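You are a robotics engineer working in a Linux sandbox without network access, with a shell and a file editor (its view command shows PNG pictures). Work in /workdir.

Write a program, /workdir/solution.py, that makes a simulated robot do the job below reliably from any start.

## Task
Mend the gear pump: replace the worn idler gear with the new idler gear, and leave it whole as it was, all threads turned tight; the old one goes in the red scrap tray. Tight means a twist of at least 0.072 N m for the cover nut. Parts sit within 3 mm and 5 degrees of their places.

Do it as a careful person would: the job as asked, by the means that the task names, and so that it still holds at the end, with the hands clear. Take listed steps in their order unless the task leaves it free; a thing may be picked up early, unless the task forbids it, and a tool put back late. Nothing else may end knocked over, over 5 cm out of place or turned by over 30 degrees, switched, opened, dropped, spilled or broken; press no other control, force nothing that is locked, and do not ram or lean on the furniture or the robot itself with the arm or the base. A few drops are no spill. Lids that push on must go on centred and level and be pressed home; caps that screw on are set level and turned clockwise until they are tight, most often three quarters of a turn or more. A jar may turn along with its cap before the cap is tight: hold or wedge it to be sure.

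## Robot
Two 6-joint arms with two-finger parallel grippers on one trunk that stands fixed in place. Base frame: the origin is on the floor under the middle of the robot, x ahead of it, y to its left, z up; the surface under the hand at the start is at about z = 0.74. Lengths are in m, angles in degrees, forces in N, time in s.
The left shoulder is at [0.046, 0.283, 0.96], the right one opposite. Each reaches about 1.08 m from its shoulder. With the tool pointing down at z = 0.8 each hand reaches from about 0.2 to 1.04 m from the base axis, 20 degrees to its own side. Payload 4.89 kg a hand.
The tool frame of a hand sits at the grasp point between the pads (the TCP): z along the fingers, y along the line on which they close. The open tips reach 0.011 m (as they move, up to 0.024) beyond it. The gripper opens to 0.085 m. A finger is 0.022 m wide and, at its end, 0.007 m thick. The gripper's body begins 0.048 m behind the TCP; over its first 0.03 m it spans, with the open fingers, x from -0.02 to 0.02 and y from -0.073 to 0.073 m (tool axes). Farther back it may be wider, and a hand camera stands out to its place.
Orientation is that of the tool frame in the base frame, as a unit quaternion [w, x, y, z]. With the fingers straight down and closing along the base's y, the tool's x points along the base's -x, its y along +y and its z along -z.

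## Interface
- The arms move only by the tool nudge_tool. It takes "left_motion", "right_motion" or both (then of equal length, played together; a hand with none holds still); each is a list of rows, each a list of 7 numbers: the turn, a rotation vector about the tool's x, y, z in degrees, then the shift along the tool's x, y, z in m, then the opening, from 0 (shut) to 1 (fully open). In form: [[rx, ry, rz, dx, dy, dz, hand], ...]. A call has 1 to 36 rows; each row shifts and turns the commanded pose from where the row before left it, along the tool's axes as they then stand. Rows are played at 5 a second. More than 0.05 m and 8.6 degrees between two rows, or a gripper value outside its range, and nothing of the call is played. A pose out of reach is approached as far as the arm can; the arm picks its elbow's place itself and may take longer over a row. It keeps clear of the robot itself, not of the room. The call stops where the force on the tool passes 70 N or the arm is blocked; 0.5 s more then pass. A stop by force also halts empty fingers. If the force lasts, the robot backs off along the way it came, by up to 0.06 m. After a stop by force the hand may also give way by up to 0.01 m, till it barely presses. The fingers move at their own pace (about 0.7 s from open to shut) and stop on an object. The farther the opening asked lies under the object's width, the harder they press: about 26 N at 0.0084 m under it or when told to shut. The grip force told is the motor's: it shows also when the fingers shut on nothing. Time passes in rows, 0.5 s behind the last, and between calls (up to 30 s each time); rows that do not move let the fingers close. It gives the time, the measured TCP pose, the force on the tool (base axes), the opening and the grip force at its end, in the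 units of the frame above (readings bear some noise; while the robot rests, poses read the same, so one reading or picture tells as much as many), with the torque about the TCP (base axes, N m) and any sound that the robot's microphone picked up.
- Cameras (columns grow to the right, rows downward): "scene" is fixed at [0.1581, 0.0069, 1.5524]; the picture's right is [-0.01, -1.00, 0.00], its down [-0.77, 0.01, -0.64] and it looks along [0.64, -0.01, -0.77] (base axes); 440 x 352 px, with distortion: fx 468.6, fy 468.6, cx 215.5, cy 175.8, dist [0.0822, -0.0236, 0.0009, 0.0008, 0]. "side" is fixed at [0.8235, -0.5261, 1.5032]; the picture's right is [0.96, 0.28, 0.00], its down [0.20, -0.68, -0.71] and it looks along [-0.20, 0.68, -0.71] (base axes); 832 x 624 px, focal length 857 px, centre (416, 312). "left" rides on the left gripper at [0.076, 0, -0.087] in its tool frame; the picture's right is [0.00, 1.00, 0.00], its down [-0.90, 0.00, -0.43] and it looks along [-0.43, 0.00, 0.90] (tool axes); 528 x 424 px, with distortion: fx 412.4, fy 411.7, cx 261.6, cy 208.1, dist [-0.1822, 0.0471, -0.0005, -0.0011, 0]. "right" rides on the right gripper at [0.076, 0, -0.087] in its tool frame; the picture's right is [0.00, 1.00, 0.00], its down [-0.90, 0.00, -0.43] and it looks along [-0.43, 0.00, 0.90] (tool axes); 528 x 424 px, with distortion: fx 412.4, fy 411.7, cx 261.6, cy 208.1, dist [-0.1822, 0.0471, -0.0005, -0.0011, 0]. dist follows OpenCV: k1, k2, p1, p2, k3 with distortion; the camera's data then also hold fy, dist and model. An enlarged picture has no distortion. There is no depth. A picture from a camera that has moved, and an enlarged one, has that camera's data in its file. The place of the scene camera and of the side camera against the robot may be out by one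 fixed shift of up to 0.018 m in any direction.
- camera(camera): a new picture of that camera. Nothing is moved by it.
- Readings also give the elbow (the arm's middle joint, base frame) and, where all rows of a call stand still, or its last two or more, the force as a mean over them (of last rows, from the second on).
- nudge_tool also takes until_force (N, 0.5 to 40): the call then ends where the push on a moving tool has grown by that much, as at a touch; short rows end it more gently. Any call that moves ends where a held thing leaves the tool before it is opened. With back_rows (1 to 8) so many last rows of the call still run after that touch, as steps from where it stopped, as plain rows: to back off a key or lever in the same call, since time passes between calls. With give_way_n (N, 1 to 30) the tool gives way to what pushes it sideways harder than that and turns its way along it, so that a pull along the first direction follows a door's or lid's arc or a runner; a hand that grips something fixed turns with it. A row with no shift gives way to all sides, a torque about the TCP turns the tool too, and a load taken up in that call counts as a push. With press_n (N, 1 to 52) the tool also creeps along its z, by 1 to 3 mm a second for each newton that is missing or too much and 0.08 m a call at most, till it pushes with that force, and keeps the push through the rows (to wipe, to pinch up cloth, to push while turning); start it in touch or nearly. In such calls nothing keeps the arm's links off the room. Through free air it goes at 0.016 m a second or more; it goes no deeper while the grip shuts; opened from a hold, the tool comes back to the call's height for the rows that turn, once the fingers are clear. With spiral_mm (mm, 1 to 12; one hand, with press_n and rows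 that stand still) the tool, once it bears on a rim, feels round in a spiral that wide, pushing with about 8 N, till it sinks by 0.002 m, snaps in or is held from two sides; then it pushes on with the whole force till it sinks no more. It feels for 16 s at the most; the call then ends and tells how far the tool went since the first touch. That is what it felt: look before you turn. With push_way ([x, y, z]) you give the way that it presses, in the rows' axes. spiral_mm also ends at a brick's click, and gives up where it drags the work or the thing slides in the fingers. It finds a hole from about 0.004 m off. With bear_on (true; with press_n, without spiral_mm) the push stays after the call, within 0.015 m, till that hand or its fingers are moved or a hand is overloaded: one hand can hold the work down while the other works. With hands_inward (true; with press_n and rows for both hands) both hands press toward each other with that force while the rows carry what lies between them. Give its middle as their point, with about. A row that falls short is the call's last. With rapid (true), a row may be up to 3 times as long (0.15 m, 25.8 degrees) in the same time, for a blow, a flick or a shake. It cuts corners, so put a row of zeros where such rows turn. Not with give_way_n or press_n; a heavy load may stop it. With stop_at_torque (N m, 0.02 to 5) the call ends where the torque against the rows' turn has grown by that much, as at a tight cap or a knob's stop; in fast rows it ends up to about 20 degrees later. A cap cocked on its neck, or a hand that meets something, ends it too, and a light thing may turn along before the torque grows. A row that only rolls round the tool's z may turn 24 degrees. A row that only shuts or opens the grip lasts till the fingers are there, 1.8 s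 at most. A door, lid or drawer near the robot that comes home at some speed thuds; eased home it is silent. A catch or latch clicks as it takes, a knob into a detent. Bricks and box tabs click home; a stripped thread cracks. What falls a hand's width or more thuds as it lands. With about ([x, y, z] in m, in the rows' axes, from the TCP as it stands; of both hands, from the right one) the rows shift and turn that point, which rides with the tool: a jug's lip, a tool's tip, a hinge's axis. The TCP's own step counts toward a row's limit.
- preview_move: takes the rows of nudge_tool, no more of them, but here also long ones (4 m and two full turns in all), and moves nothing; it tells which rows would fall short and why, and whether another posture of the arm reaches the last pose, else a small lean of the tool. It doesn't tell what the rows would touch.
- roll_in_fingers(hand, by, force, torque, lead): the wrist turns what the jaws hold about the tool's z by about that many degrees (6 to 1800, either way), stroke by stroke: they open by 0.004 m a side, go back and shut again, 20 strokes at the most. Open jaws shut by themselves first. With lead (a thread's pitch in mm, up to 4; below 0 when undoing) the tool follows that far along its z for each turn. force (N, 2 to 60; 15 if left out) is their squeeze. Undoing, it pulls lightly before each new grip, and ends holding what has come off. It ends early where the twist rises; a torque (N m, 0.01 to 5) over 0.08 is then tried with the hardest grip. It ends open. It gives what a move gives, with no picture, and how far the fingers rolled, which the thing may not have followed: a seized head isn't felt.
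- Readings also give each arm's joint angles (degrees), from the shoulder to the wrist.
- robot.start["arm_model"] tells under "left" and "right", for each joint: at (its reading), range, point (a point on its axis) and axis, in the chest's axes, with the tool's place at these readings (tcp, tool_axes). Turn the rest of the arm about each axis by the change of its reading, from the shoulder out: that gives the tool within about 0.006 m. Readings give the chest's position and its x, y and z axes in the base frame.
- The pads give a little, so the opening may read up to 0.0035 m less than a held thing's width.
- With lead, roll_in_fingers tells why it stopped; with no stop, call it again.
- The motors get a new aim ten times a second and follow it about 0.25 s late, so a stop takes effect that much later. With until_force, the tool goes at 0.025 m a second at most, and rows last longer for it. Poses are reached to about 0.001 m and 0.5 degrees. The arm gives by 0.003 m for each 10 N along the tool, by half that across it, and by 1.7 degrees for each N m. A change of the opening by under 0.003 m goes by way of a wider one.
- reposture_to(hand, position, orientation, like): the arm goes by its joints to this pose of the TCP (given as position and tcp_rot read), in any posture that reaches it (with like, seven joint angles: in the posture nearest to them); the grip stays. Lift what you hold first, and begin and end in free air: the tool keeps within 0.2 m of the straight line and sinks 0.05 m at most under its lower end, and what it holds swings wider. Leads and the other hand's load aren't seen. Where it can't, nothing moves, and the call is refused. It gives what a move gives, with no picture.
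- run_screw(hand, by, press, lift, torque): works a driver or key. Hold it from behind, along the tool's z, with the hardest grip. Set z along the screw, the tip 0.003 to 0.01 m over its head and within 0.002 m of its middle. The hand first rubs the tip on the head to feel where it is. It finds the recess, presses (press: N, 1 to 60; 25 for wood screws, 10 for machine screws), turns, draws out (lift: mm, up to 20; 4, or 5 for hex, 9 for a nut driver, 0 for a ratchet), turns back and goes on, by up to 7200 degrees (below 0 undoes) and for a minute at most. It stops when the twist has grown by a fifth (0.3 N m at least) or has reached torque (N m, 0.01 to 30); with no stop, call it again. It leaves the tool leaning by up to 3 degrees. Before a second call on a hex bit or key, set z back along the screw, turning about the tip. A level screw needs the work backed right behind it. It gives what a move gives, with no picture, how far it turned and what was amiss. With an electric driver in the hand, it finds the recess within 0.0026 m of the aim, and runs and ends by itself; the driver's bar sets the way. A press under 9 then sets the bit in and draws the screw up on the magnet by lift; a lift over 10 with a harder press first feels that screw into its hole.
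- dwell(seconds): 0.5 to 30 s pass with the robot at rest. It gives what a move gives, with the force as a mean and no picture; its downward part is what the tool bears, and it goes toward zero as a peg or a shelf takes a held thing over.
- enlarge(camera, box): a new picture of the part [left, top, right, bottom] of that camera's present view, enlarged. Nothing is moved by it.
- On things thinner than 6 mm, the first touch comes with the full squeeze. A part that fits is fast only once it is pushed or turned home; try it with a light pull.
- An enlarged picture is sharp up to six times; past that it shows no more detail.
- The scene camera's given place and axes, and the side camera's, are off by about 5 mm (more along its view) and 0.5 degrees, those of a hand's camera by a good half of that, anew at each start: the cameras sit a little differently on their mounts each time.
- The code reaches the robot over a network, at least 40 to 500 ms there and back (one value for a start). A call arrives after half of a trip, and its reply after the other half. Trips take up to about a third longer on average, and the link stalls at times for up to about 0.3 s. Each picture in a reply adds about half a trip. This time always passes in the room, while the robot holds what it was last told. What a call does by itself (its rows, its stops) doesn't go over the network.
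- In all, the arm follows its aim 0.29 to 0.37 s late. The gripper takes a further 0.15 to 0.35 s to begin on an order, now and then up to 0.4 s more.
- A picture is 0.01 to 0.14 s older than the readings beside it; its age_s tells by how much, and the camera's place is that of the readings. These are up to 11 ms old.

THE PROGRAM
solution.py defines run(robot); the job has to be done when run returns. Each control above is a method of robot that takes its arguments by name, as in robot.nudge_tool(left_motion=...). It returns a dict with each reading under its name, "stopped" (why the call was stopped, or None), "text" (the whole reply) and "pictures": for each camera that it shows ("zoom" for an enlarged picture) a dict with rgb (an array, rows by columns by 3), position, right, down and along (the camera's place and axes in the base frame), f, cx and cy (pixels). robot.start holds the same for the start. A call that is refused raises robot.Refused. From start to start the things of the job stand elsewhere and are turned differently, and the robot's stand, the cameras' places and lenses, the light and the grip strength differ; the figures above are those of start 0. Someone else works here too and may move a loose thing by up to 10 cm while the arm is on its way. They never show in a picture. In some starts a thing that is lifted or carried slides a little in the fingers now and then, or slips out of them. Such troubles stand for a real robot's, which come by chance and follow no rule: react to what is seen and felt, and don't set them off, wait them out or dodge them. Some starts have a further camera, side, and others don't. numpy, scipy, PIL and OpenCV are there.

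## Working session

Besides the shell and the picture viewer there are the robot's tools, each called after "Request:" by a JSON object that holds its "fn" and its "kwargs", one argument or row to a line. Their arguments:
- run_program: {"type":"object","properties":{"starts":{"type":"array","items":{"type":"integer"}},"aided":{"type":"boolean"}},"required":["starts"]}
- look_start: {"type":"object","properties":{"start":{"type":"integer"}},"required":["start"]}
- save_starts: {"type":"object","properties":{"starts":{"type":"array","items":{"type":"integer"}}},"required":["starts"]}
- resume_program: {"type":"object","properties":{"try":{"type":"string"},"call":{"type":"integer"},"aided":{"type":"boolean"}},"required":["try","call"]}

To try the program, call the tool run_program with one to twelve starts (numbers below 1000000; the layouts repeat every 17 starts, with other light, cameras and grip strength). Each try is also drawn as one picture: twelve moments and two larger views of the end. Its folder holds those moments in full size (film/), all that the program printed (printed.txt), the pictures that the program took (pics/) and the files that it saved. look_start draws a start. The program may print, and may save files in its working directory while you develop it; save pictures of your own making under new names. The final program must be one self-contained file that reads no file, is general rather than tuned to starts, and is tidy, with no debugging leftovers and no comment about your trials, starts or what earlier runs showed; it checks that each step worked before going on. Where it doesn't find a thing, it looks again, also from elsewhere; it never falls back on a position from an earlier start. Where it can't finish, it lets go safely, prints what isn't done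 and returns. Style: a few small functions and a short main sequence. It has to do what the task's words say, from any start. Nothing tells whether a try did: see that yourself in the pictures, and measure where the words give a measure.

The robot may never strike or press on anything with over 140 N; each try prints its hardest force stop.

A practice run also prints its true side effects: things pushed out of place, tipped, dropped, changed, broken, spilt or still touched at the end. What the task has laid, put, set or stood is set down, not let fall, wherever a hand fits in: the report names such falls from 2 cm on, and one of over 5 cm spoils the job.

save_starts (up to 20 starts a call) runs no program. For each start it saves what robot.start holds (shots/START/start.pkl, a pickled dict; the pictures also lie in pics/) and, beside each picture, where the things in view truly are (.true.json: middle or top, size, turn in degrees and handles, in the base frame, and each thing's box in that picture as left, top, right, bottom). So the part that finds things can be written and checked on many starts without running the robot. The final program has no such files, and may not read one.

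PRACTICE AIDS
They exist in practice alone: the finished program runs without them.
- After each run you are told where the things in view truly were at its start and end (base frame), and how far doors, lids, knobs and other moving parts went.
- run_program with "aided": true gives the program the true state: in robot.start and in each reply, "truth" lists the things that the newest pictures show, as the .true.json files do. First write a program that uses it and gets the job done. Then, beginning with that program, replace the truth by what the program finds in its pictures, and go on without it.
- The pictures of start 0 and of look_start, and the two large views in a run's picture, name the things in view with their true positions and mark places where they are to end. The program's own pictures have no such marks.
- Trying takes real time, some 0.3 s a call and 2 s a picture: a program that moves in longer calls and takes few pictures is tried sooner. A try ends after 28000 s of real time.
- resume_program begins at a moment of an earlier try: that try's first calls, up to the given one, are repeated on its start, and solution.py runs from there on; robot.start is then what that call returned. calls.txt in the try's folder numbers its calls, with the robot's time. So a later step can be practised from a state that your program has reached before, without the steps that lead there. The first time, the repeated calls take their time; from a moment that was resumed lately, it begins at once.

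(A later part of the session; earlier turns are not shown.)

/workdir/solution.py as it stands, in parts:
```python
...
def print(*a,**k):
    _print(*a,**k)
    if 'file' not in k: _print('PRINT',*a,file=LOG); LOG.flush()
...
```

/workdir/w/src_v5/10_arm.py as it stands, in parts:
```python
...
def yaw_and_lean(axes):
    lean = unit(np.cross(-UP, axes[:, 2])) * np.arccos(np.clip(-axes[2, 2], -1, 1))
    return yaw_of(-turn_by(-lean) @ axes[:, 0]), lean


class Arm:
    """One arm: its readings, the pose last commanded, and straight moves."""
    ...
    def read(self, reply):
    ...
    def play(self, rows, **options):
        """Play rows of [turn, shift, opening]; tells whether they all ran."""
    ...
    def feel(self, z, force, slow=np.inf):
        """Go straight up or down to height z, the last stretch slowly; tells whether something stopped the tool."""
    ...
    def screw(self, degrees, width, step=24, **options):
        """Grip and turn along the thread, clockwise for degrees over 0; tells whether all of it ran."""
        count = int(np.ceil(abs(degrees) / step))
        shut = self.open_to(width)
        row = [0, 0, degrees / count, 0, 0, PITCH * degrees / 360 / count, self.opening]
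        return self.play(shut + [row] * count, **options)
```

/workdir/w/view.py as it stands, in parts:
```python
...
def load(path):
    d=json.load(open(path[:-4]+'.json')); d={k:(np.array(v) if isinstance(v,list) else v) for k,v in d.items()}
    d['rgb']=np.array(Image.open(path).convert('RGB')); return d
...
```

```bash
cd /workdir && cat src/40_scene.py
```

```text
CLEAR = BENCH_HEIGHT + 0.145  # a TCP height at which the fingers pass over the pump
SWING = 150  # the wrist turns a nut this far to either side of its middle


class Eye:
    """The camera on a hand."""

    def __init__(self, arm):
        self.arm = arm
        self.learn(Picture(arm.robot.start["pictures"][arm.side]))

    def learn(self, picture):
        """Note how the camera sits on the hand, from a picture taken where the hand is now."""
        tool = self.arm.axes
        self.place, self.turn = tool.T @ (picture.position - self.arm.position), tool.T @ picture.axes

    def shoot(self):
        arm = self.arm
        picture = Picture(arm.robot.camera(camera=arm.side)["pictures"][arm.side])
        picture.position, picture.axes = arm.position + arm.axes @ self.place, arm.axes @ self.turn
        return picture

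    def look(self, point, distance=0.2, turn=0.0, lean=0):
        """A picture with the point in its middle, the hand above all the parts and turned from its heading."""
        arm = self.arm
        for further in sorted(range(-25, 45, 5), key=abs):
            axes = pointing_down(arm.heading(point) + turn, arm.lean(point, lean + further))
            along = axes @ self.turn[:, 2]
            place = point - axes @ self.place - along * distance
            place += along * max(CLEAR - place[2], 0) / along[2]
            if arm.reaches(place, axes):
                arm.rise(CLEAR)
                arm.move(place, axes, FULL_OPENING)
                break
        return self.shoot()


def hand_points(width):
    """Points on the outside of the hand, its camera and the wrist, in the tool's axes."""
    half = width / 2
    fingers = [(0.011, half + 0.007, TIP), (0.011, half + 0.014, 0.005), (0.014, half + 0.022, -0.018),
               (0.02, half / 2 + 0.048, -0.038), (0.02, 0.073, -0.05)]
    body = [(0.02, 0.05, -0.048), (0.03, 0.05, -0.065)] + [(0.045, 0.045, -z) for z in np.arange(0.08, 0.23, 0.025)]
    points = [(a * x, b * y, z) for x, y, z in fingers for a in (-1, 0, 1) for b in (-1, 1)]
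    points += [(a * x, b * y, z) for x, y, z in body for a in (-1, 1) for b in (-1, -0.5, 0, 0.5, 1)]
    points += [(x, y, z) for x, z in [(0.055, -0.09), (0.075, -0.083), (0.097, -0.075), (0.115, -0.11), (-0.07, -0.12)]
               for y in (-0.022, 0, 0.022)]
    return np.array(points)


class Bench:
    """How high things may stand on the bench, from what pictures show to be empty."""

    STEP, CELLS = 0.004, 110
    AROUND = np.array(arc(0, 0, 0.008, 0, 315, 8) + arc(0, 0, 0.004, 0, 270, 4))

    def __init__(self, pump, yaw, pictures):
        self.centre, self.axes, self.points = pump, spin(yaw), grid(pump, self.CELLS, self.STEP)
        self.heights, self.taken = np.full(self.points.shape[:2], 0.205), {}
        for picture in pictures:
            tops = np.ones(picture.light.shape, np.float32)
            for colour, within, top in (("wood", 0.16, BLOCK_TOP), ("red", 0.45, 0.03), ("bench", 0.11, 0)):
                tops[picture.mask(colour, within) > 0] = top
            tops = ndimage.median_filter(tops, 5)
            for height in np.arange(0, 0.2, 0.006):
                empty = picture.at(tops, self.points + height * UP, 1) <= height + 1e-4
                self.heights[empty] = np.minimum(self.heights[empty], height)
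        self.top = filled(largest(ndimage.binary_opening(self.heights == 0, iterations=2)))
        self.inland = ndimage.distance_transform_edt(self.top) * self.STEP
        behind = (self.points - pump) @ self.axes[:, 1]
        self.heights[(behind < 0) & (self.inland < 0.01)] = 0
        tall = ndimage.binary_opening((self.heights > 0.2) & (self.inland > 0.02) & (behind > 0.1), iterations=6)
        self.open = self.top & (behind < behind[tall].min(initial=1))  # where the hand may go: in front of what is tall
        self.mark(pump - 0.009 * self.axes[:, 1], (0.156, 0.098), 0.012)
        self.mark(pump, (0.104, 0.092), COVER_TOP + 0.02)

    def patch(self, point, size):
        """The cells of a rectangle round a point, set square to the pump."""
        return (abs((self.points - point) @ self.axes)[..., :2] <= np.divide(size, 2)).all(axis=2)

    def mark(self, point, size, height):
        self.heights[self.patch(point, size)] = height

    def occupy(self, part):
        """Note that a part has been set down; clear() takes that back."""
        self.taken[part] = self.patch(part.middle, part.size) & (self.heights == 0)
        self.heights[self.taken[part]] = max(2 * part.half, 0.02)

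    def clear(self, part):
        if part in self.taken:
            self.heights[self.taken.pop(part)] = 0

    def free_spots(self, size, near):
        """Free places for a part of this size, first those near a point, with room, and far from the edge."""
        free = ndimage.distance_transform_edt((self.heights == 0) & self.open) * self.STEP
        middle = slice(self.CELLS - 17, self.CELLS + 18)
        room = ndimage.minimum_filter(free, footprint=self.patch(self.centre, size)[middle, middle])
        cost = np.linalg.norm((self.points - near)[..., :2], axis=2)
        cost -= 1.5 * np.minimum(self.inland, 0.13) + 3 * np.minimum(room, 0.036)
        return self.points[room > 0.006][np.argsort(cost[room > 0.006])][::3]

    def cells(self, points):
        steps = np.round((points[..., :2] - self.centre[:2]) / self.STEP).astype(int)
        return tuple(np.clip(steps + self.CELLS, 0, 2 * self.CELLS).T[::-1])

    def clashes(self, points):
        """How near to things these points get, coming straight down: 0 if all have room, 54 for each deep inside."""
        heights = self.heights[self.cells(points[:, None, :2] + self.AROUND)]
        inside = np.where(heights > 0, heights + 0.004, -0.005) > points[:, 2] - self.centre[2]
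        return np.expm1(4 * inside.mean(axis=0)).sum()


def patches(pictures, colour):
    """Rough places of the things of a colour that stand amid the green bench, the likeliest first."""
    points, votes = grid(np.array([0.7, 0, BENCH_HEIGHT + 0.01]), 170, 0.005), 0.0
    for picture in pictures:
        green = ndimage.binary_opening(picture.at(picture.mask("bench", 0.1), points, 0) > 0.5, iterations=2)
        amid = ndimage.binary_erosion(filled(largest(ndimage.binary_dilation(green, iterations=4))), iterations=9)
        amid &= ndimage.binary_dilation(green, iterations=5)
        votes = votes + picture.at(picture.mask(colour, 0.16), points, 0) * amid
    return peaks(points, ndimage.gaussian_filter(votes, 9), 0.01, 30)


def find_pump(robot):
    """Gives the camera of the arm nearer to the work, its picture of the pump, and the pump's rough place and yaw."""
    eyes = [Eye(Arm(robot, side)) for side in ("left", "right")]
    pictures = [Picture(data) for data in robot.start["pictures"].values()]
    for ahead in (0.55, 0.75, None):
        for guess in patches(pictures, "blue")[:3]:
            work = [guess] + patches(pictures, "wood")[:1]
            eye, idle = sorted(eyes, key=lambda eye: max(np.linalg.norm(p - eye.arm.shoulder) for p in work))
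            idle.arm.move(at_height(idle.arm.shoulder + [0.36, 0, 0], BENCH_HEIGHT + 0.41), pointing_down(0))
            picture = eye.look(guess + 0.05 * UP, 0.34)
            place, yaw, score = match(picture, PUMP, at_height(guess, BENCH_HEIGHT), 0.11, np.arange(0, 180, 3), 0.0015)
            if score > 0.4:
                return eye, picture, place, eye.arm.nearest_yaw(place, yaw, 180, -90)
        if ahead:
            pictures = [eye.look(at_height(eye.arm.shoulder + [ahead, 0, 0], BENCH_HEIGHT), 0.55) for eye in eyes]
    raise Failed("the pump was not found")


class Scene:
    """The pump, the tray and the parts, as the working hand's camera finds them."""

    def __init__(self, robot):
        self.eye, picture, self.pump, self.yaw = find_pump(robot)
        self.first = self.survey()
        self.measure([picture] + self.first)
        self.bench = Bench(self.pump, self.yaw, [picture] + self.first)
        self.see_tray(self.first[:2])
        arm = self.eye.arm
        along = arm.nearest_yaw(self.pump, self.yaw, 180)
        seats = [self.at(*stud, COVER_TOP) for stud in STUDS]
        self.nuts = [Nut(f"nut {k + 1}", seat, self.yaw + 90, arm.heading(seat) + SWING) for k, seat in enumerate(seats)]
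        self.cover = Cover("the cover", self.at(0, 0, BODY_TOP), self.yaw, along)
        self.drive, self.worn, self.new = (Gear(f"the {name} gear", self.pump, self.yaw, along)
                                           for name in ("drive", "worn", "new"))
        self.worn.rusty = True

    def at(self, x, y, z):
        return self.pump + spin(self.yaw) @ [x, y, z]

    def survey(self):
        """Two wide pictures of the bench, and five of the pump from all round."""
        places = [self.at(x, -0.025, 0) for x in (-0.1, 0.17)]
        return ([self.eye.look(place, 0.42, self.yaw + 90 - self.eye.arm.heading(place)) for place in places]
                + [self.eye.look(self.at(0, 0, COVER_TOP), 0.2, turn, lean)
                   for turn, lean in ((-130, 0), (-65, 22), (0, 0), (65, 22), (130, 0))])

    def measure(self, pictures):
        """Fit the pump's place, and with it how the camera sits on the hand."""
        guesses = [match(picture, PUMP, self.pump, 0.015, self.yaw + np.arange(-3, 4))[:2] for picture in pictures]
        self.pump, axes, share = fit(pictures, PUMP, guesses, [0.01] * 3 + [0, 0, 0.05] + [0.003] * 3 + [0.005] * 3)
        if share < 0.4:
            raise Failed("the pump could not be measured")
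        self.yaw = yaw_of(axes[:, 0])
        self.eye.learn(pictures[-1])

    def tell_gears_apart(self):
        """Look into the open pump: the rusty gear is the worn one, and the new one is to mesh with the other."""
        picture = self.eye.look(self.at(0, 0, BODY_TOP), 0.2, (0, 90, -90)[self.worn.failures % 3])
        drive, idler = sorted((self.at(x, 0, BODY_TOP - TEETH_TOP) for x in (-POCKET, POCKET)),
                              key=lambda foot: rust(picture, foot + TEETH_TOP * UP))
        if rust(picture, idler + TEETH_TOP * UP) < 0.15:
            raise Failed("no rusty gear is seen in the pump")
        phase = match(picture, GEAR, drive, 0.003, np.arange(36))[1]
        self.drive.belongs(drive, phase)
        self.worn.belongs(idler, self.yaw)
        self.new.belongs(idler, 2 * self.yaw + 18 - phase)
        in_block = self.pump + (BLOCK_TOP - SHAFT) * UP
        foot = max((match(wide, GEAR, in_block, 0.35, PHASES[::2]) for wide in self.first[:2]), key=lambda m: m[2])[0]
        self.new.middle, self.new.known = foot + self.new.half * UP, False
        self.new.haunts.append(self.new.middle)

    def floor(self, points):
        """What a thing comes to rest on below these points: the pump's top or the bench."""
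        over_pump = (abs((points - self.pump) @ spin(self.yaw))[..., :2] < (0.052, 0.042)).all(axis=-1)
        return points + (self.pump[2] + BODY_TOP * over_pump - points[..., 2])[..., None] * UP

    def changes(self, part):
        """Survey the bench again; gives the places where something of the part's size has turned up."""
        points, votes, views = self.floor(grid(self.pump, 250, 0.002)), 0, 0
        for now, then in zip(self.survey(), self.first):
            colours = [p.at(np.dstack([p.tint, np.log(p.light + 0.1)]), points + 0.01 * UP) for p in (now, then)]
            change = np.linalg.norm(colours[0] - colours[1], axis=2)
            plain = now.at(now.mask("bench", 0.08) + now.mask("red", 0.4) + now.mask("blue", 0.2), points + 0.01 * UP, 1)
            votes, views = votes + (change > 0.2) * (plain < 0.5), views + np.isfinite(change)
        votes, size = votes / np.maximum(views, 1), part.radius / 0.002
        blobs = ndimage.gaussian_filter(votes, 0.7 * size) - ndimage.gaussian_filter(votes, 1.8 * size)
        blobs *= np.exp(-np.linalg.norm((points - part.middle)[..., :2], axis=2) / 0.4)
        blobs *= self.bench.open[self.bench.cells(points)].T
        return peaks(points + part.half * UP, blobs, 0.06, int(4 * size))

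    def others(self, part):
        """Where the other parts of the same kind are known to be."""
        return [other.middle for other in self.nuts + [self.drive, self.worn, self.new]
                if type(other) is type(part) and other is not part]

    def is_other(self, part, middle):
        return any(np.linalg.norm(middle - other) < 0.011 for other in self.others(part))

    def examine(self, part, around):
        """Look at a place from up to three sides; tells whether the part is there, and notes how it stands."""
        pictures = []
        for turn in (-60, 60, 150) if part.failures % 2 == 0 else (-130, 0, 110):
            pictures.append(self.eye.look(around, 0.2, turn))
            for earlier in pictures[:-1]:
                for middle, axes in part.see([earlier, pictures[-1]], around, self.others(part)):
                    if not self.is_other(part, middle):
                        part.middle, part.axes = middle, axes
                        return True
        return False

    def find(self, part):
        """Look for a part where it was last, then wherever the bench has changed, and where it stood at first."""
        if not part.known and not self.examine(part, part.middle):
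            places = [place for place in self.changes(part) if not self.is_other(part, place)]
            if not any(self.examine(part, place) for place in places[:3] + part.haunts + places[3:10]):
                raise Failed("it was not found")
        part.known = False

    def see_tray(self, pictures):
        """Note the middle of the tray's floor; gives points all over the tray's mouth."""
        points = grid(self.pump + 0.03 * UP, 250, 0.002)
        red = sum(picture.at(picture.mask("red", 0.45), points, 0) for picture in pictures) > 0.5
        red = largest(ndimage.binary_opening(red))
        if red.sum() < 700:
            raise Failed("the tray is not in sight")
        self.tray = at_height(points[filled(red)].mean(axis=0), self.pump[2] + TRAY_FLOOR)
        return points[filled(red)]

    def scrapped(self):
        """Look at the tray, wherever it stands now; tells whether the rusty gear is in it."""
        try:
            self.see_tray([self.eye.look(self.tray, 0.4)])
        except Failed:
            self.see_tray(self.survey())
        picture = self.eye.look(self.tray, 0.28)
        rusty = ndimage.minimum_filter(picture.mask("rust", 0.25), 5)
        return picture.at(rusty, self.see_tray([picture]), 0).sum() > 40
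```

```bash
cd /workdir && cat src/50_hand.py src/60_job.py; cat w/dbg.py w/prov.py w/sub.py w/pics.py w/drops.py w/t32.py; cat w/ctx.sh
```

```text
OVER = 0.116  # how high above the bench a part is carried
BOSS_GAP = 0.0085  # fingertips that turn a nut stay this far above the cover, clear of its boss
NUT_OPENING = 0.022


def tcp_on(ledge, axes):
    """Where the TCP is when the fingertips stand on a point."""
    return ledge + 0.011 * abs(axes[2, 0]) * UP - TIP * axes[:, 2]


class Hand:
    """Takes parts, carries them, sets them down and turns them."""

    def __init__(self, scene):
        self.scene, self.arm, self.bench = scene, scene.eye.arm, scene.bench
        self.held, self.grasp = np.zeros(3), np.eye(3)  # the part's middle in the tool, and the tool's axes in the part

    def hindrance(self, part, tcp, axes, width):
        """What speaks against a pose at a part; 0 if the hand reaches it from above and has room there."""
        if not self.arm.reaches(at_height(tcp, CLEAR + 0.035), axes):
            return 1e5
        points = np.vstack([tcp + hand_points(width + 0.009) @ axes.T, self.arm.underside(tcp, axes)])
        if upright(part.axes) and part.ledge:  # over its own ledge the fingers have room
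            points = points[np.linalg.norm((points - part.middle)[:, :2], axis=1) > part.radius + 0.012]
        return self.bench.clashes(points)

    def cramped(self, part, ledge, axes, width):
        return self.hindrance(part, tcp_on(ledge, axes) + part.gap * UP, axes, width)

    def hold(self, part, axes, width, squeeze=0.0):
        self.arm.grip(squeeze)
        if abs(self.arm.width - width) > 0.0035:
            raise Failed("the fingers did not shut on it")
        if -1 in part.ends and part.axes[:, 2] @ axes[:, 2] > 0:
            part.axes = part.axes @ END_OVER_END
        self.held, self.grasp = (part.middle - self.arm.position) @ self.arm.axes * [1, 0, 1], part.axes.T @ axes
        self.arm.holding = True

    def take(self, part, ledge, axes, width):
        """Come down round a part, feel for the ledge beside it and grip it from just above that."""
        arm, tcp = self.arm, tcp_on(ledge, axes)
        near = tcp + max(0.04, width + 0.012) * UP
        high = at_height(tcp, max(CLEAR, near[2]))
        part.tried.append((ledge, axes))
        arm.rise(CLEAR)
        arm.move(high, axes, width + 0.009)
        arm.settle(high if self.hindrance(part, near, axes, width) else near, axes)
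        early = arm.position[2] - tcp[2] if arm.feel(tcp[2] - 0.005, 3, 0.013) else 0
        if early > max(0.007, 0.4 * width):
            raise Failed("the fingers did not come down round it")
        arm.move(tcp + (early + part.gap) * UP, axes)
        part.middle = part.middle + np.clip(early, -0.003, 0.003) * UP
        self.hold(part, axes, width)
        part.tried.pop()

    def lift(self, part):
        """Grip a part that has been found, and lift it free of what it sits in or on."""
        for seat in (nut.home for nut in self.scene.nuts):
            if isinstance(part, Nut) and upright(part.axes) and np.linalg.norm((part.middle - seat)[:2]) < 0.005:
                return self.unscrew(part, seat)
        self.bench.clear(part)
        self.take(part, *min(part.grips(), key=lambda grip: part.awkwardness(*grip) + self.cramped(part, *grip)))
        if self.arm.feel(self.arm.aim[2] + part.depth + 0.004, 16, 0):
            raise Failed("it sticks")

    def fetch(self, part):
        """Find a part and lift it upright, a nut with the fingers along it; it is set down anew till that can be done."""
        for _ in range(5):
            self.scene.find(part)
            self.lift(part)
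            in_line = self.grasp[2, 2] < -0.999 and abs(self.held[0]) < 0.003
            if upright(part.axes) and (in_line or not isinstance(part, Nut)):
                return
            self.park(part)
        raise Failed("it does not stay upright")

    def carry(self, part, middle, axes):
        """Bring the held part to above a place, passing over the pump."""
        tcp = middle - axes @ self.held
        tcp[2] += self.scene.pump[2] + OVER + part.half - middle[2]
        self.arm.rise(tcp[2])
        self.arm.move(tcp, axes)

    def above(self, middle):
        """How far the held part is above a place."""
        return (self.arm.position + self.arm.axes @ self.held - middle)[2]

    def lower(self, middle, axes, start, slow=0.02):
        """Lower the held part, by feel from a start above a place, till it bears; gives how high that was."""
        self.arm.settle(middle + start * UP, axes, self.held)
        self.arm.feel(self.arm.aim[2] - start - 0.01, 6, slow)
        return self.above(middle)

    def let_go(self, part):
        arm = self.arm
        if arm.holding:
            part.middle, part.axes = arm.position + arm.axes @ self.held, arm.axes @ self.grasp.T
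        arm.holding = False
        arm.grip(min(arm.width + 0.011, FULL_OPENING))

    def set_down(self, part, spot, axes):
        """Lower the held part onto a spot and let go; tells whether nothing was in the way."""
        if self.lower(spot + part.rest * UP, axes, 0.045) > 0.011:
            return False
        self.let_go(part)
        return True

    def takeable(self, part):
        return any(part.awkwardness(*grip) < 1 and not self.cramped(part, *grip) for grip in part.grips())

    def free_spot(self, part):
        """A free place for the held part, upright if the grip allows that and else lying, and the tool's axes there."""
        stance, axis = spin(self.scene.yaw), part.axes[:, 2]
        if -self.grasp[2, 2] < np.cos(MOST_LEAN):
            stance = turn_by(unit(np.cross(UP, axis)) * (1.66 - np.arccos(axis[2]))) @ part.axes
        stances = sorted((spin(turn) @ stance for turn in range(0, 360, part.period)),
                         key=lambda axes: abs(wrap(yaw_and_lean(axes @ self.grasp)[0] - part.yaw)))
        for spot in self.bench.free_spots(part.size, self.arm.position):
            for part.axes in stances:
                part.middle, tool = spot + part.rest * UP, part.axes @ self.grasp
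                tcp = part.middle - tool @ self.held
                if not self.hindrance(part, tcp, tool, self.arm.width + 0.004) and self.takeable(part):
                    return spot, tool
        raise Failed("there is no free place for it")

    def park(self, part):
        """Set the held part down on the bench."""
        for _ in range(3):
            spot, axes = self.free_spot(part)
            self.carry(part, spot, axes)
            if self.set_down(part, spot, axes):
                return self.bench.occupy(part)
            self.bench.mark(spot, part.size, 0.05)
        raise Failed("it could not be set down")

    def insert(self, part, foot, phase):
        """Lower the held part to its place in the pump, and ease it in where it catches."""
        arm, middle, turn = self.arm, foot + part.half * UP, yaw_and_lean(self.grasp)[0]
        axes = spin(part.yaw + wrap(phase + turn - part.yaw, part.period) - turn) @ self.grasp
        self.carry(part, middle, axes)
        self.lower(middle, axes, part.depth + 0.01, np.inf)
        twists = [axes[2] * way * part.play / 3 for way in ([1] * 3 + [-1] * 6 + [1] * 3) * 2]
        wiggle = [[*twist, *(self.held - turn_by(np.radians(twist)) @ self.held), arm.opening] for twist in twists]
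        for force, rows, options in ((5, wiggle, {"give_way_n": 2}), (8, arm.still(10), {"spiral_mm": 3}),
                                     (5, wiggle, {"give_way_n": 2})):
            if self.above(middle) > min(part.depth / 2, 0.007):
                arm.press(force, rows, **options)
        if self.above(middle) > 0.009:
            raise Failed("it does not go in")

    def regrip(self, nut, seat, yaw, rise, squeeze):
        """Open, turn the hand to a yaw and grip a nut that stands a rise above its seat."""
        self.arm.holding = False
        nut.middle, nut.axes = seat + (rise + nut.half) * UP, spin(yaw)
        self.arm.move(seat + (TIP + max(BOSS_GAP, rise + nut.gap)) * UP, pointing_down(yaw), NUT_OPENING)
        self.hold(nut, pointing_down(yaw), nut.width, squeeze)

    def unscrew(self, nut, seat):
        """Turn a nut off its stud, stroke by stroke, till a light pull lifts it."""
        arm, rise = self.arm, max(nut.foot[2] - seat[2], 0)
        first, last = arm.heading(seat) - SWING, arm.heading(seat) + SWING
        yaw = first + 20 + wrap(yaw_of(nut.axes[:, 0]) - first - 20, 60)
        arm.rise(CLEAR)
        arm.move(at_height(seat, CLEAR), pointing_down(yaw), NUT_OPENING)
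        while rise < 2 * THREAD:
            self.regrip(nut, seat, yaw, min(rise, THREAD), 0)
            arm.screw(yaw - last, 0)
            rise, yaw = rise + PITCH * (last - yaw) / 360, first
            if rise > THREAD - 0.0015 and not arm.feel(arm.aim[2] + 0.01, 8):
                return
        raise Failed("it did not come off")

    def give_up(self, part):
        """Lower what is still held till it bears on whatever is below, and let go."""
        if self.arm.holding:
            self.arm.feel(self.scene.pump[2], 6, 0)
        self.let_go(part)

    def free(self, part):
        """After a mishap: set a held part down unless it is fast, and open the fingers."""
        if self.arm.holding and not self.arm.feel(self.arm.aim[2] + 0.012, 10):
            self.park(part)
        else:
            self.let_go(part)


LIGHT_GRIP = 0.007  # the opening asked for while a nut is run down
SEATED, TIGHT = 0.11, 0.17  # twists in N m, as the wrist reads them


def take_off(hand, part):
    hand.fetch(part)
    hand.park(part)


def identify(hand, _):
    hand.scene.tell_gears_apart()


def scrap(hand, gear):
    """Set the worn gear down in the middle of the tray, which is looked at again on the way."""
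    scene = hand.scene
    if (gear.failures == 0 or gear.failures > 4) and scene.scrapped():
        return
    scene.find(gear)
    hand.lift(gear)
    axes = hand.arm.aim_axes
    for _ in range(3):
        aim = scene.tray
        hand.carry(gear, aim, axes)
        scene.see_tray([scene.eye.shoot()])
        if np.linalg.norm(scene.tray - aim) < 0.02:
            break
    if not hand.set_down(gear, scene.tray, axes) or not scene.scrapped():
        raise Failed("it is not in the tray")


def put_in(hand, part):
    """Set the gear or the cover in its place, and feel with the fingertips that it is home."""
    arm = hand.arm
    hand.fetch(part)
    hand.insert(part, part.home, part.phase)
    hand.let_go(part)
    home = tcp_on(part.home + part.ledge * UP, arm.axes)[2]
    arm.feel(home - 0.005, 6)
    if arm.position[2] > home + 0.004:
        raise Failed("it is not home")


def screw_on(hand, nut):
    """Start a nut on its stud, run it down till it seats, and tighten it."""
    arm = hand.arm
    hand.fetch(nut)
    hand.insert(nut, nut.home + THREAD * UP, nut.yaw)
    arm.move(arm.aim - 0.0015 * UP, pointing_down(nut.yaw), LIGHT_GRIP)
    rise = THREAD
    while arm.screw(2 * SWING, LIGHT_GRIP, 24 if rise > 0.002 else 8.5, stop_at_torque=SEATED):
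        if rise == THREAD and not arm.feel(arm.aim[2] + 0.006, 6):
            raise Failed("it did not take the thread")
        rise -= PITCH * 2 * SWING / 360
        if rise < -0.003:
            raise Failed("it does not get tight")
        hand.regrip(nut, nut.home, nut.yaw, rise, LIGHT_GRIP)
    if rise > 0.002:
        raise Failed("it binds before it is down")
    tighten(hand, nut)


def tighten(hand, nut):
    """Turn on in small steps with the hardest grip, till the twist is there or the flats force the fingers apart."""
    arm = hand.arm
    hand.regrip(nut, nut.home, arm.nearest_yaw(nut.home, yaw_and_lean(arm.axes)[0], 60), 0, 0)
    before, twist = arm.width, 0
    for _ in range(30):
        arm.screw(2, 0)
        if (twist + arm.twist) / 2 > TIGHT or arm.width > before + 0.0014:
            return hand.let_go(nut)
        twist = arm.twist
    raise Failed("it does not get tight")


def insist(hand, step, part):
    """Do a step; where it goes wrong, free the hand, find the part again and start the step anew."""
    for part.failures in range(8):
        try:
            if part.failures:
                hand.free(part)
            return step(hand, part)
        except Failed as trouble:
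            print(f"{step.__name__}, {part.name}: {trouble}")
            if isinstance(trouble, Dropped):
                part.middle = hand.scene.floor(hand.arm.position + hand.arm.axes @ hand.held) + part.half * UP
    raise Failed(f"{part.name} failed again and again")


def withdraw(hand, part):
    """Leave nothing in the hand, and take it up and away from the work."""
    for step in (hand.free, hand.give_up, lambda _: hand.arm.rise(CLEAR + 0.1)):
        try:
            step(part)
        except Failed as trouble:
            print(f"withdrawing: {trouble}")


def run(robot):
    try:
        scene = Scene(robot)
    except Failed as trouble:
        return print(f"Nothing is done: {trouble}.")
    hand = Hand(scene)
    steps = [(take_off, part) for part in scene.nuts + [scene.cover]]
    steps += [(identify, scene.worn), (scrap, scene.worn), (put_in, scene.new), (put_in, scene.cover)]
    steps += [(screw_on, nut) for nut in scene.nuts[::-1]] + [(scrap, scene.worn)]
    try:
        while steps:
            insist(hand, *steps[0])
            steps.pop(0)
        print("The pump is mended.")
    except Failed as trouble:
        print(f"Stopped: {trouble}. Not done:", "; ".join(f"{step.__name__}, {part.name}" for step, part in steps))
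    withdraw(hand, steps[0][1] if steps else scene.worn)


# ---------------- debugging harness (not part of the final program) ----------------
import pickle, traceback, sys
np.set_printoptions(precision=4, suppress=True, linewidth=200)
LOG=open('log.txt','w')
def log(*a): print(*a,file=LOG); LOG.flush()
def mm(v): return (np.asarray(v)*1000).round(1)
class Rec:
    def __init__(s,robot): s.robot=robot; s.start=robot.start; s.Refused=robot.Refused; s.truth={}; s.t=0; s.n=0; s.last=[]; s.upd(robot.start)
    def upd(s,r):
        s.fresh=r.get('truth') or []
        if s.fresh: s.last=s.fresh
    def __getattr__(s,n):
        def f(**kw):
            r=getattr(s.robot,n)(**kw); s.upd(r); s.t=r.get('time_s',s.t); s.n+=1
            x=[l for l in r['text'].split('\n') if not l.startswith(('left','right','chest','time','taken')) and 'times;' not in l and 'as much as was asked' not in l]
            x=[l.replace('; the commanded pose is now the measured one','')[:150] for l in x]
            if n!='camera':
                side='left' if 'left_motion' in kw or kw.get('hand')=='left' else 'right'
                R=Rotation.from_quat(np.roll(r[side+'_tcp_rot'],-1)).as_matrix(); yw,ln=yaw_and_lean(R)
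                log(f"      #{s.n} t={s.t} n={len(kw.get(side+'_motion',[]))} p={mm(r[side+'_position'])} yaw={yw:.1f} lean={np.degrees(ln[:2]).round(1)} w={r[side+'_gripper_width']*1000:.1f} g={r[side+'_finger_force']} F={r.get(side+'_mean force',r[side+'_wrist_force'])} T={r[side+'_ft_torque'][2]}",{k:v for k,v in kw.items() if 'motion' not in k and k!='push_way'} or '',x or '')
            if any('heard' in l or 'left the tool' in l for l in x): log('!!!',s.t,x)
            return r
        return f
def brief(x):
    if isinstance(x,Part): return x.name
    if isinstance(x,np.ndarray) and x.shape==(3,): return mm(x)
    if isinstance(x,np.ndarray) and x.shape==(3,3): y,l=yaw_and_lean(x); return f'<{y:.0f} {np.degrees(np.linalg.norm(l)):.0f}>'
    if isinstance(x,(np.ndarray,list,Hand)) or callable(x): return ''
    if isinstance(x,(float,np.floating)): return round(float(x),4)
    return x
def wrapped(old,after=None,mark='>'):
    def new(*a,**k):
        log(f'{mark} {old.__name__}',*[brief(x) for x in a[1:]])
        out=old(*a,**k)
        if after: after(out,*a)
        return out
    new.__name__=old.__name__
    return new
def wrap_method(cls,name,after=None): setattr(cls,name,wrapped(getattr(cls,name),after,'  >'))
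SHOTS=[]; STATE={}
_shoot=Eye.shoot
def shoot(self):
    p=_shoot(self); r=self.arm.robot
    SHOTS.append(dict(n=r.n,t=r.t,position=p.position,axes=p.axes,tcp=self.arm.position,tool=self.arm.axes,width=self.arm.width,truth=r.fresh)); log(f'      #{r.n} picture {len(SHOTS)-1}')
    return p
Eye.shoot=shoot
def near(robot,part):
    word={Nut:'nut',Cover:'pump cover',Gear:'idler'}[type(part)]; P=part.middle
    T=[t for t in robot.last if 'centre' in t and word in t['name']]
    mine=f"mine {mm(P)} tilt {np.degrees(np.arccos(np.clip(part.axes[2,2],-1,1))):.0f} yaw {yaw_of(part.axes[:,0]):.0f}"
    if not T: return mine
    t=min(T,key=lambda t:np.linalg.norm((np.array(t['centre'])-P)[:2])); return f"{mine} | {t['name']} est-true {mm(P-np.array(t['centre']))} yaw {t['yaw']} tilt {t['tilt']}"
wrap_method(Scene,'examine',lambda out,s,part,around: log('  = examined',out,near(s.eye.arm.robot,part)))
wrap_method(Scene,'changes',lambda out,s,part: log('  = changes',[list(mm((p-s.pump)@spin(s.yaw))[:2].round()) for p in out[:8]]))
wrap_method(Scene,'scrapped',lambda out,s: log('  = scrapped',out,mm(s.tray)))
wrap_method(Scene,'measure',lambda out,s,p: (log('  = pump',mm(s.pump),s.yaw),STATE.update(pump=s.pump,yaw=s.yaw)))
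wrap_method(Scene,'tell_gears_apart',lambda out,s: log('  = gears',mm(s.worn.home),s.drive.phase,s.new.phase,near(s.eye.arm.robot,s.new)))
wrap_method(Hand,'lower',lambda out,*a: log('  = bore at',mm(out)))
wrap_method(Hand,'hold',lambda out,s,*a: log('  = held',mm(s.held)))
wrap_method(Hand,'insert',lambda out,s,part,foot,ph: log('  = inserted',mm(s.above(foot+part.half*UP))))
for _n in ('take','carry','let_go','park','unscrew','free','set_down'): wrap_method(Hand,_n)
for _n in ('take_off','identify','scrap','put_in','screw_on','tighten'): globals()[_n]=wrapped(globals()[_n],None,'>>')
_print=print
def print(*a,**k):
    _print(*a,**k)
    if 'file' not in k: _print('PRINT',*a,file=LOG); LOG.flush()
def debug(main):
    def run(robot):
        robot=Rec(robot)
        try: main(robot)
        except Exception: log(traceback.format_exc()); _print(traceback.format_exc()[-700:])
        finally:
            pickle.dump(dict(shots=SHOTS,**STATE),open('shots.pkl','wb')); _print('ended at',robot.t,'s, calls',robot.n)
    return run
run=debug(run)


# ---------------- provoked drops (not part of the final program) ----------------
CHANCE={'take_off':{Nut:0.3,Cover:0.4},'scrap':{Gear:0.5},'put_in':{Gear:0.7,Cover:0.4},'screw_on':{Nut:0.35}}
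QUICK=True
PLAN={'when':None}; RNG=[]
_insist=insist
def insist(hand,step,part):
    if not RNG: RNG.append(np.random.default_rng(int(hand.arm.robot.start['pictures']['scene']['rgb'].sum())))
    rng=RNG[0]; PLAN.update(step=step.__name__,part=part,hand=hand,when=None)
    if rng.random()<CHANCE.get(step.__name__,{}).get(type(part),0): PLAN['when']=rng.choice(['rise','across','across','down'])
    return _insist(hand,step,part)
_play=Arm.play
def play(self,rows,**options):
    f=sys._getframe(1); names=[]
    while f: names.append(f.f_code.co_name); f=f.f_back
    phase='rise' if 'carry' in names and 'rise' in names else 'across' if 'carry' in names else 'down' if 'lower' in names and 'feel' in names else None
    if self.holding and phase and phase==PLAN['when']:
        PLAN['when']=None; rng=RNG[0]; n=max(len(rows)-2,1) if phase!='down' else max(len(rows)//2-2,1)
        k=int(rng.integers(n)); w=(self.width+0.012)/FULL_OPENING; self.holding=False
        more=[list(r[:6])+[w] for r in rows[k:k+2]] if phase!='down' else []
        _play(self,[list(r) for r in rows[:k]]+more+[[0]*6+[w]]*3); _play(self,self.still())
        log('!!! provoked drop',PLAN['step'],PLAN['part'].name,phase,mm((self.position-PLAN['hand'].scene.pump)@spin(PLAN['hand'].scene.yaw)))
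        raise Dropped('it slipped out of the fingers')
    return _play(self,rows,**options)
Arm.play=play
class Enough(Exception): pass
if QUICK:
    _regrip=Hand.regrip
    def regrip(self,nut,*a):
        if PLAN['step']=='screw_on' and sys._getframe(1).f_code.co_name=='screw_on': raise Enough()
        return _regrip(self,nut,*a)
    Hand.regrip=regrip
    _screw_on=screw_on
    def screw_on(hand,nut):
        try: _screw_on(hand,nut)
        except Enough: hand.let_go(nut)
def sub(f,a,b):
    s=open(f).read(); assert s.count(a)==1,(f,a,s.count(a)); open(f,'w').write(s.replace(a,b))
A='src/10_arm.py'; I='src/20_picture.py'; P='src/30_parts.py'; S='src/40_scene.py'; H='src/50_hand.py'; J='src/60_job.py'
import sys,glob,os
from PIL import Image,ImageDraw
# pics.py run:k,k,k run:k ...
ims=[]
for a in sys.argv[1:]:
    run,ks=a.split(':'); fs=sorted([f for f in glob.glob(f'runs/{run}/pics/*.png') if not os.path.basename(f).startswith('000')],key=lambda f:int(os.path.basename(f).split('_')[0]))
    for k in ks.split(','):
        im=Image.open(fs[int(k)]).convert('RGB').resize((422,339)); ImageDraw.Draw(im).text((4,4),f'{run}:{k}',fill='yellow'); ims.append(im)
W=3; M=Image.new('RGB',(422*W,339*((len(ims)+W-1)//W)))
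for i,im in enumerate(ims): M.paste(im,(422*(i%W),339*(i//W)))
M.save('w/m.png')
import sys; sys.path.insert(0,'w')
from data import *
import json,os
exec(open('src/10_arm.py').read()+open('src/20_picture.py').read()+open('src/30_parts.py').read())
def pictures(d):
    S=pickle.load(open(d+'/shots.pkl','rb')); fs=sorted([f for f in glob.glob(d+'/pics/*.png') if not os.path.basename(f).startswith('000')],key=lambda f:int(os.path.basename(f).split('_')[0]))
    assert len(fs)==len(S['shots']),(len(fs),len(S['shots']))
    def get(k):
        j=json.load(open(fs[k][:-3]+'json')); j['rgb']=np.array(Image.open(fs[k]).convert('RGB')); p=Picture(j); p.position,p.axes=S['shots'][k]['position'],S['shots'][k]['axes']; p.truth=S['shots'][k]['truth']; return p
    return S,get
def drops(word,runs='016'):
    for d in sorted(glob.glob(f'runs/{runs}_start*')):
        S,get=pictures(d)
        for D in pickle.load(open(d+'/drops.pkl','rb')):
            if word in D['name']: yield d,S,get,D
def crop(p,P,h=0.05,n=200):
    u=p.pixels(np.array(P)); r=h*412/np.linalg.norm(P-p.position)
    M=np.array([[2*r/n,0,u[0]-r],[0,2*r/n,u[1]-r]]); return cv2.warpAffine(p.rgb,M,(n,n),flags=cv2.INTER_CUBIC|cv2.WARP_INVERSE_MAP).clip(0,255)
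import sys,re,time; sys.path.insert(0,'w')
exec(open('w/drops.py').read())
def cases(d):
    L=open(d+'/log.txt').read().split('\n')
    for i,l in enumerate(L):
        m=re.match(r'  > examine (.*?) \[(.*)\]',l)
        if not m: continue
        name=m.group(1); around=np.array(m.group(2).split(),float)/1000; ks=[]; j=i+1
        while j<len(L) and '= examined' not in L[j] and not L[j].startswith('PRINT'):
            if ' picture ' in L[j]: ks.append(int(L[j].split()[-1]))
            j+=1
        if j<len(L) and '= examined' in L[j]: yield name,around,ks,'True' in L[j]
def job(d,most=3):
    S,get=pictures(d); n=0
    for name,around,ks,was in cases(d):
        cls=Nut if 'nut' in name else Cover if 'cover' in name else Gear
        if cls is Cover or was: continue
        word='nut' if cls is Nut else 'worn' if 'worn' in name else 'new idler'
        T=[t for k in ks for t in S['shots'][k]['truth'] if 'centre' in t and word in t['name']]
        t=min(T,key=lambda t:np.linalg.norm((np.array(t['centre'])-around)[:2])) if T else None
        dist=np.linalg.norm((np.array(t['centre'])-around)[:2]) if t else 9
        if dist>0.035: continue
        n+=1
        if n>most: break
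        part=cls(name,around,0,0); part.rusty='worn' in name
        P=[get(k) for k in ks]; got=None; t0=time.time()
        for m in range(1,len(P)):
            for e in P[:m]:
                got=next(part.see([e,P[m]],around),None)
                if got: break
            if got: break
        err=np.linalg.norm(got[0]-t['centre'])*1000 if got else None
        tilt=np.degrees(np.arccos(np.clip(got[1][2,2],-1,1))) if got else None
        print(f"{d[5:]} {name} pics {ks} now {bool(got)} around z {around[2]:.3f} dist {dist*1000:.0f} err {err and round(err,1)} tilt {tilt and round(tilt)} | true z {t['centre'][2]} tilt {t['tilt']} {time.time()-t0:.0f}s",flush=True)
if __name__=='__main__':
    for d in sorted(glob.glob(f'runs/{sys.argv[1]}_start*')): job(d)
#!/bin/bash
# ctx.sh run pattern nth before after
f=runs/$1/log.txt; n=$(grep -n "$2" $f | sed -n "${3}p" | cut -d: -f1)
sed -n "$((n-$4)),$((n+$5))p" $f | sed 's/np.float64(\([-0-9.]*\))/\1/g' | cut -c1-${6:-210}
```

```bash
cd /workdir && grep -n "#117 " runs/022_start79/log.txt | head -2; n=$(grep -n "#117 " runs/022_start79/log.txt | head -1 | cut -d: -f1); sed -n "$((n-25)),$((n+50))p" runs/022_start79/log.txt | sed 's/np.float64(\([-0-9.]*\))/\1/g' | cut -c1-220
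```

```text
192:      #117 t=295.9 n=1 p=[659.8 481.6 859.3] yaw=-131.3 lean=[-0.2  0.2] w=13.0 g=30.9 F=[-0.89, 0.68, 0.14] T=0.0  
  > carry nut 3 [744.1 599.8 739.8] <-180 0>
      #104 t=266.5 n=5 p=[660.  481.8 882.2] yaw=168.9 lean=[ 0.2 -0.3] w=25.4 g=0.0 F=[0.08, -0.09, -0.09] T=0.06  
      #105 t=267.9 n=1 p=[660.  481.8 882.2] yaw=168.9 lean=[ 0.2 -0.3] w=0.0 g=23.3 F=[0.11, 0.05, 0.17] T=0.0  
!!! provoked drop take_off nut 3 rise [ 39.9 -30.1 142.4]
PRINT take_off, nut 3: it slipped out of the fingers
  > free nut 3
  > let_go nut 3
      #106 t=269.5 n=1 p=[660.  481.8 882.2] yaw=168.9 lean=[ 0.2 -0.3] w=10.8 g=0.0 F=[-0.04, 0.01, 0.07] T=-0.04  
>> take_off nut 3
  > examine nut 3 [660.1 481.8 827.8]
      #107 t=274.4 n=16 p=[661.7 490.2 919.7] yaw=-111.1 lean=[-0.3 -0. ] w=84.4 g=0.0 F=[-0.47, -0.1, 0.59] T=-0.02  
      #108 picture 8
      #109 t=277.0 n=9 p=[652.  478.2 920.3] yaw=18.6 lean=[ 0.3 -0.2] w=84.4 g=0.1 F=[-0.17, -0.12, 0.09] T=0.03  
      #110 picture 9
  = examined True mine [659.7 481.8 842. ] tilt 0 yaw 52 | cover nut est-true [-0.3 -0.2 -0. ] yaw -97.0 tilt 0
  > unscrew nut 3 [660.1 481.9 825.8]
      #111 t=282.4 n=11 p=[660.7 481.5 885.2] yaw=-127.8 lean=[0.2 0.2] w=22.3 g=0.1 F=[0.0, -0.1, 0.22] T=-0.01  
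      #112 t=283.7 n=3 p=[660.4 480.9 858.6] yaw=-127.8 lean=[0.2 0.2] w=22.3 g=0.1 F=[0.33, 0.06, -0.11] T=0.0  
  > hold nut 3 <-128 0> 0.013 0
      #113 t=285.0 n=1 p=[659.5 481.3 858.6] yaw=-128.2 lean=[-0.1 -0.1] w=12.7 g=30.7 F=[-1.43, 1.18, 0.18] T=0.03  
  = held [ 0.8  0.  16.6]
      #114 t=288.4 n=13 p=[660.4 481.9 859.4] yaw=168.7 lean=[-0.1  0.1] w=12.7 g=30.9 F=[-0.7, 0.4, -0.1] T=0.01  
      #115 t=289.8 n=7 p=[660.4 481.9 859.4] yaw=168.7 lean=[-0.1  0.1] w=12.7 g=31.0 F=[-0.4, 0.2, -0.6] T=0.0 {'until_force': 8} 
      #116 t=294.3 n=17 p=[660.1 481.5 859.4] yaw=-131.3 lean=[-0.2  0.1] w=22.3 g=0.0 F=[0.05, -0.08, -0.23] T=-0.01  
  > hold nut 3 <-131 0> 0.013 0
      #117 t=295.9 n=1 p=[659.8 481.6 859.3] yaw=-131.3 lean=[-0.2  0.2] w=13.0 g=30.9 F=[-0.89, 0.68, 0.14] T=0.0  
  = held [ 0.4  0.  16.6]
      #118 t=299.2 n=13 p=[660.  481.9 860.2] yaw=168.6 lean=[ 0.2 -0.3] w=13.1 g=30.8 F=[0.5, 2.6, 0.2] T=0.01  
      #119 t=300.6 n=7 p=[660.  482.  860.2] yaw=168.6 lean=[-0.  -0.2] w=13.1 g=30.0 F=[-0.7, 0.9, -0.2] T=-0.01 {'until_force': 8} 
      #120 t=305.1 n=17 p=[660.4 482.1 859.1] yaw=-131.3 lean=[-0.   0.1] w=22.3 g=0.0 F=[0.22, -0.04, 0.09] T=0.02  
  > hold nut 3 <-131 0> 0.013 0
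      #121 t=306.4 n=1 p=[660.3 482.2 859.1] yaw=-131.3 lean=[-0.   0.1] w=13.1 g=30.8 F=[-0.21, -0.08, 0.07] T=-0.04  
  = held [-0.4  0.  16.4]
      #122 t=309.8 n=13 p=[660.3 481.8 860.5] yaw=169.0 lean=[ 0.1 -0.1] w=13.1 g=30.4 F=[2.2, 1.2, 0.1] T=0.0  
      #123 t=311.3 n=7 p=[660.3 481.8 860.5] yaw=168.9 lean=[ 0.1 -0. ] w=13.1 g=30.4 F=[-0.8, 0.7, -0.2] T=0.01 {'until_force': 8} 
      #124 t=315.8 n=17 p=[660.  481.4 858.8] yaw=-131.2 lean=[-0.2 -0.2] w=22.9 g=0.1 F=[-0.05, 0.29, -0.28] T=-0.02  
  > hold nut 3 <-131 0> 0.013 0
      #125 t=317.1 n=1 p=[659.7 481.6 858.8] yaw=-131.2 lean=[-0.1 -0. ] w=13.3 g=31.2 F=[-0.62, 0.48, -0.34] T=0.0  
  = held [ 0.4  0.  16.1]
      #126 t=321.3 n=13 p=[660.2 481.8 860. ] yaw=168.7 lean=[-0.  -0.2] w=12.6 g=31.2 F=[0.7, 0.2, -1.0] T=0.05  
      #127 t=322.6 n=7 p=[660.1 481.8 860. ] yaw=168.7 lean=[-0.  -0.3] w=12.6 g=31.1 F=[0.2, 0.0, 0.7] T=-0.01 {'until_force': 8} 
      #128 t=327.1 n=17 p=[660.2 481.3 858.8] yaw=-131.3 lean=[ 0.2 -0.1] w=22.3 g=0.0 F=[0.11, -0.23, 0.06] T=-0.02  
  > hold nut 3 <-131 0> 0.013 0
      #129 t=329.3 n=1 p=[659.9 481.5 858.9] yaw=-131.3 lean=[ 0.3 -0. ] w=12.9 g=31.2 F=[-1.01, 0.54, 0.06] T=-0.01  
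  = held [ 0.3 -0.  16.2]
      #130 t=332.6 n=13 p=[660.7 481.7 859.3] yaw=168.9 lean=[ 0.2 -0.1] w=12.9 g=30.7 F=[2.1, 2.7, -1.0] T=-0.02  
      #131 t=334.1 n=7 p=[660.7 481.7 859.3] yaw=169.0 lean=[ 0.1 -0.2] w=12.9 g=31.0 F=[0.3, 0.4, -0.4] T=0.03 {'until_force': 8} 
      #132 t=338.6 n=17 p=[659.6 480.6 859.3] yaw=-131.0 lean=[-0.   0.1] w=22.3 g=0.0 F=[0.1, -0.02, -0.07] T=0.02  
  > hold nut 3 <-131 0> 0.013 0
      #133 t=339.9 n=1 p=[659.1 481.  859.3] yaw=-131.0 lean=[-0.   0.1] w=12.9 g=31.2 F=[-0.28, 0.41, 0.05] T=0.0  
  = held [ 1.3  0.  16.6]
      #134 t=343.4 n=13 p=[659.5 482.  860.6] yaw=169.1 lean=[ 0.1 -0.2] w=13.2 g=30.8 F=[0.2, 0.6, -1.0] T=-0.02  
      #135 t=344.9 n=7 p=[659.5 482.1 860.6] yaw=169.0 lean=[ 0.1 -0.2] w=13.2 g=30.5 F=[-0.6, -0.9, -0.9] T=0.02 {'until_force': 8} 
      #136 t=349.4 n=17 p=[660.2 481.2 859.3] yaw=-131.4 lean=[ 0.1 -0.3] w=22.4 g=0.0 F=[-0.09, 0.06, -0.04] T=0.02  
  > hold nut 3 <-131 0> 0.013 0
      #137 t=350.9 n=1 p=[659.7 481.6 859.3] yaw=-131.3 lean=[ 0.2 -0.2] w=12.6 g=30.9 F=[-1.11, 1.1, 0.21] T=0.03  
  = held [ 0.4  0.  16.6]
      #138 t=354.2 n=13 p=[659.9 481.9 860.5] yaw=169.0 lean=[ 0.2 -0.3] w=12.6 g=30.3 F=[2.1, 2.1, 0.4] T=-0.02  
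      #139 t=355.6 n=7 p=[659.9 482.  860.5] yaw=169.0 lean=[ 0.1 -0.1] w=13.1 g=30.6 F=[0.1, -0.4, 1.5] T=0.01 {'until_force': 8} 
      #140 t=360.1 n=17 p=[659.9 480.8 859. ] yaw=-131.2 lean=[-0.   0.1] w=22.4 g=0.0 F=[0.14, -0.13, 0.2] T=0.01  
  > hold nut 3 <-131 0> 0.013 0
      #141 t=361.4 n=1 p=[659.4 481.2 859. ] yaw=-131.2 lean=[0.1 0.2] w=12.6 g=31.3 F=[-1.26, 0.97, 0.24] T=0.02  
  = held [ 0.9  0.  16.3]
      #142 t=364.7 n=13 p=[661.  481.9 859.9] yaw=169.0 lean=[-0.1 -0.2] w=13.1 g=30.8 F=[0.8, 3.7, -1.0] T=0.01  
      #143 t=366.1 n=7 p=[660.9 481.9 859.9] yaw=169.3 lean=[-0.1 -0.2] w=13.1 g=30.5 F=[2.3, 1.6, 0.2] T=0.0 {'until_force': 8} 
PRINT take_off, nut 3: it did not come off
  > free nut 3
      #144 t=367.7 n=9 p=[660.9 481.9 860. ] yaw=169.3 lean=[-0.  -0.2] w=13.1 g=30.7 F=[2.6, 2.2, 0.4] T=0.0 {'until_force': 10} 
  > let_go nut 3
      #145 t=369.0 n=1 p=[660.  481.  860.1] yaw=168.9 lean=[-0.  -0.3] w=24.2 g=0.1 F=[0.54, 0.61, 0.02] T=0.02  
>> take_off nut 3
  > examine nut 3 [661.9 481.7 843.7]
      #146 t=370.3 n=3 p=[660.3 481.3 884.4] yaw=168.7 lean=[-0.  -0.3] w=24.2 g=0.0 F=[-0.04, 0.05, 0.25] T=0.01  
      #147 t=374.6 n=14 p=[654.5 486.1 936.7] yaw=-41.3 lean=[-0.1 -0.1] w=85.2 g=0.1 F=[-0.43, -0.21, 0.01] T=-0.02  
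      #148 picture 10
      #149 t=377.1 n=8 p=[660.9 472.8 936.2] yaw=78.9 lean=[-0.1  0.2] w=85.2 g=0.1 F=[0.03, -0.15, -0.32] T=0.0  
```

```bash
cd /workdir && cat > w/exp_nut.py <<'EOF'


import pickle
def run(robot):
    if "arm_model" not in robot.start:
        s0 = pickle.load(open("/workdir/shots/0/start.pkl", "rb"))
        robot.start = dict(robot.start, arm_model=s0["arm_model"])
        robot.start.setdefault("chest position", s0["chest position"])
    arm = Arm(robot, "left"); arm.opening = 0
    def say(t): print(t, (arm.position*1000).round(1), round(yaw_and_lean(arm.axes)[0]), arm.force, arm.twist, arm.stopped)
    say("start")
    EXP
EOF
python - <<'EOF'
src=open('/workdir/src/10_arm.py').read(); e=open('/workdir/w/exp_nut.py').read()
A='''z0 = arm.aim[2]
    for k in range(10):
        arm.screw(-30, 0); say("turned")
        z = arm.aim[2]
        if not arm.feel(z + 0.01, 8):
            say("FREE"); return
        say("held")
'''
open('/workdir/solution.py','w').write(src+e.replace('EXP',A))
EOF
ls runs/022_start79/; sed -n 115,119p runs/022_start79/calls.txt | cut -c1-200
```

```text
calls.txt
film
film.png
log.txt
pics
printed.txt
shots.pkl
solution.py
115 289.8 s nudge_tool
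116 294.3 s nudge_tool
117 295.9 s nudge_tool
118 299.2 s nudge_tool
119 300.6 s nudge_tool
```

Request:
{"fn": "resume_program", "kwargs": {
  "try": "022_start79",
  "call": 117,
  "aided": true
}}

```text
start 79: the program ran to its end; ended at 299 s after 2 calls; force stops 0; side effects: gp nut is still touched; picture: runs/023_start79/film.png
truly, at the start (base frame, m): new idler gear middle [0.766, 0.465, 0.79], turned 23.0 degrees; pump cover middle [0.62, 0.512, 0.827], turned 0.0 degrees; cover nut middle [0.58, 0.482, 0.836], turned 0.0 degrees; cover nut middle [0.58, 0.542, 0.836], turned 0.0 degrees; cover nut middle [0.66, 0.482, 0.836], turned 0.0 degrees; cover nut middle [0.66, 0.542, 0.836], turned 0.0 degrees; scrap top [0.422, 0.465, 0.744], turned 6.0 degrees; red scrap tray middle [0.422, 0.465, 0.755], turned 6.0 degrees; leaflet middle [0.749, 0.79, 0.873], turned 11.0 degrees
truly, at the end (base frame, m): new idler gear middle [0.766, 0.465, 0.79], turned 23.0 degrees; pump cover middle [0.62, 0.512, 0.827], turned 0.0 degrees; cover nut middle [0.512, 0.48, 0.75], turned 90.0 degrees; cover nut middle [0.58, 0.542, 0.836], turned 0.0 degrees; cover nut middle [0.66, 0.482, 0.852], turned -96.0 degrees; cover nut middle [0.744, 0.548, 0.75], turned -30.0 degrees; scrap top [0.422, 0.465, 0.744], turned 6.0 degrees; gear block middle [0.821, 0.488, 0.758], turned 23.0 degrees; red scrap tray middle [0.422, 0.465, 0.755], turned 6.0 degrees; leaflet middle [0.749, 0.79, 0.873], turned 11.0 degrees
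start [660.  481.9 859.4] -131 [-0.96  0.86  0.11] 0.01 None
turned [660.  481.8 859.4] -102 [-0.7 -0.3 -0.6] -0.2 None
FREE [660.2 482.  869.1] -101 [ 1.7  0.3 -0.6] 0.06 None
```

```bash
cd /workdir && python - <<'EOF'
src=open('/workdir/src/10_arm.py').read(); e=open('/workdir/w/exp_nut.py').read()
A='''arm.play([[0, 0, 0, 0, 0, -0.002, 0]]); say("pull")
    for k in range(5):
        arm.screw(-60, 0); say("turned")
    z = arm.aim[2]
    say("FREE" if not arm.feel(z + 0.01, 8) else "held")
'''
open('/workdir/solution.py','w').write(src+e.replace('EXP',A))
EOF
```

```text
(no output)
```

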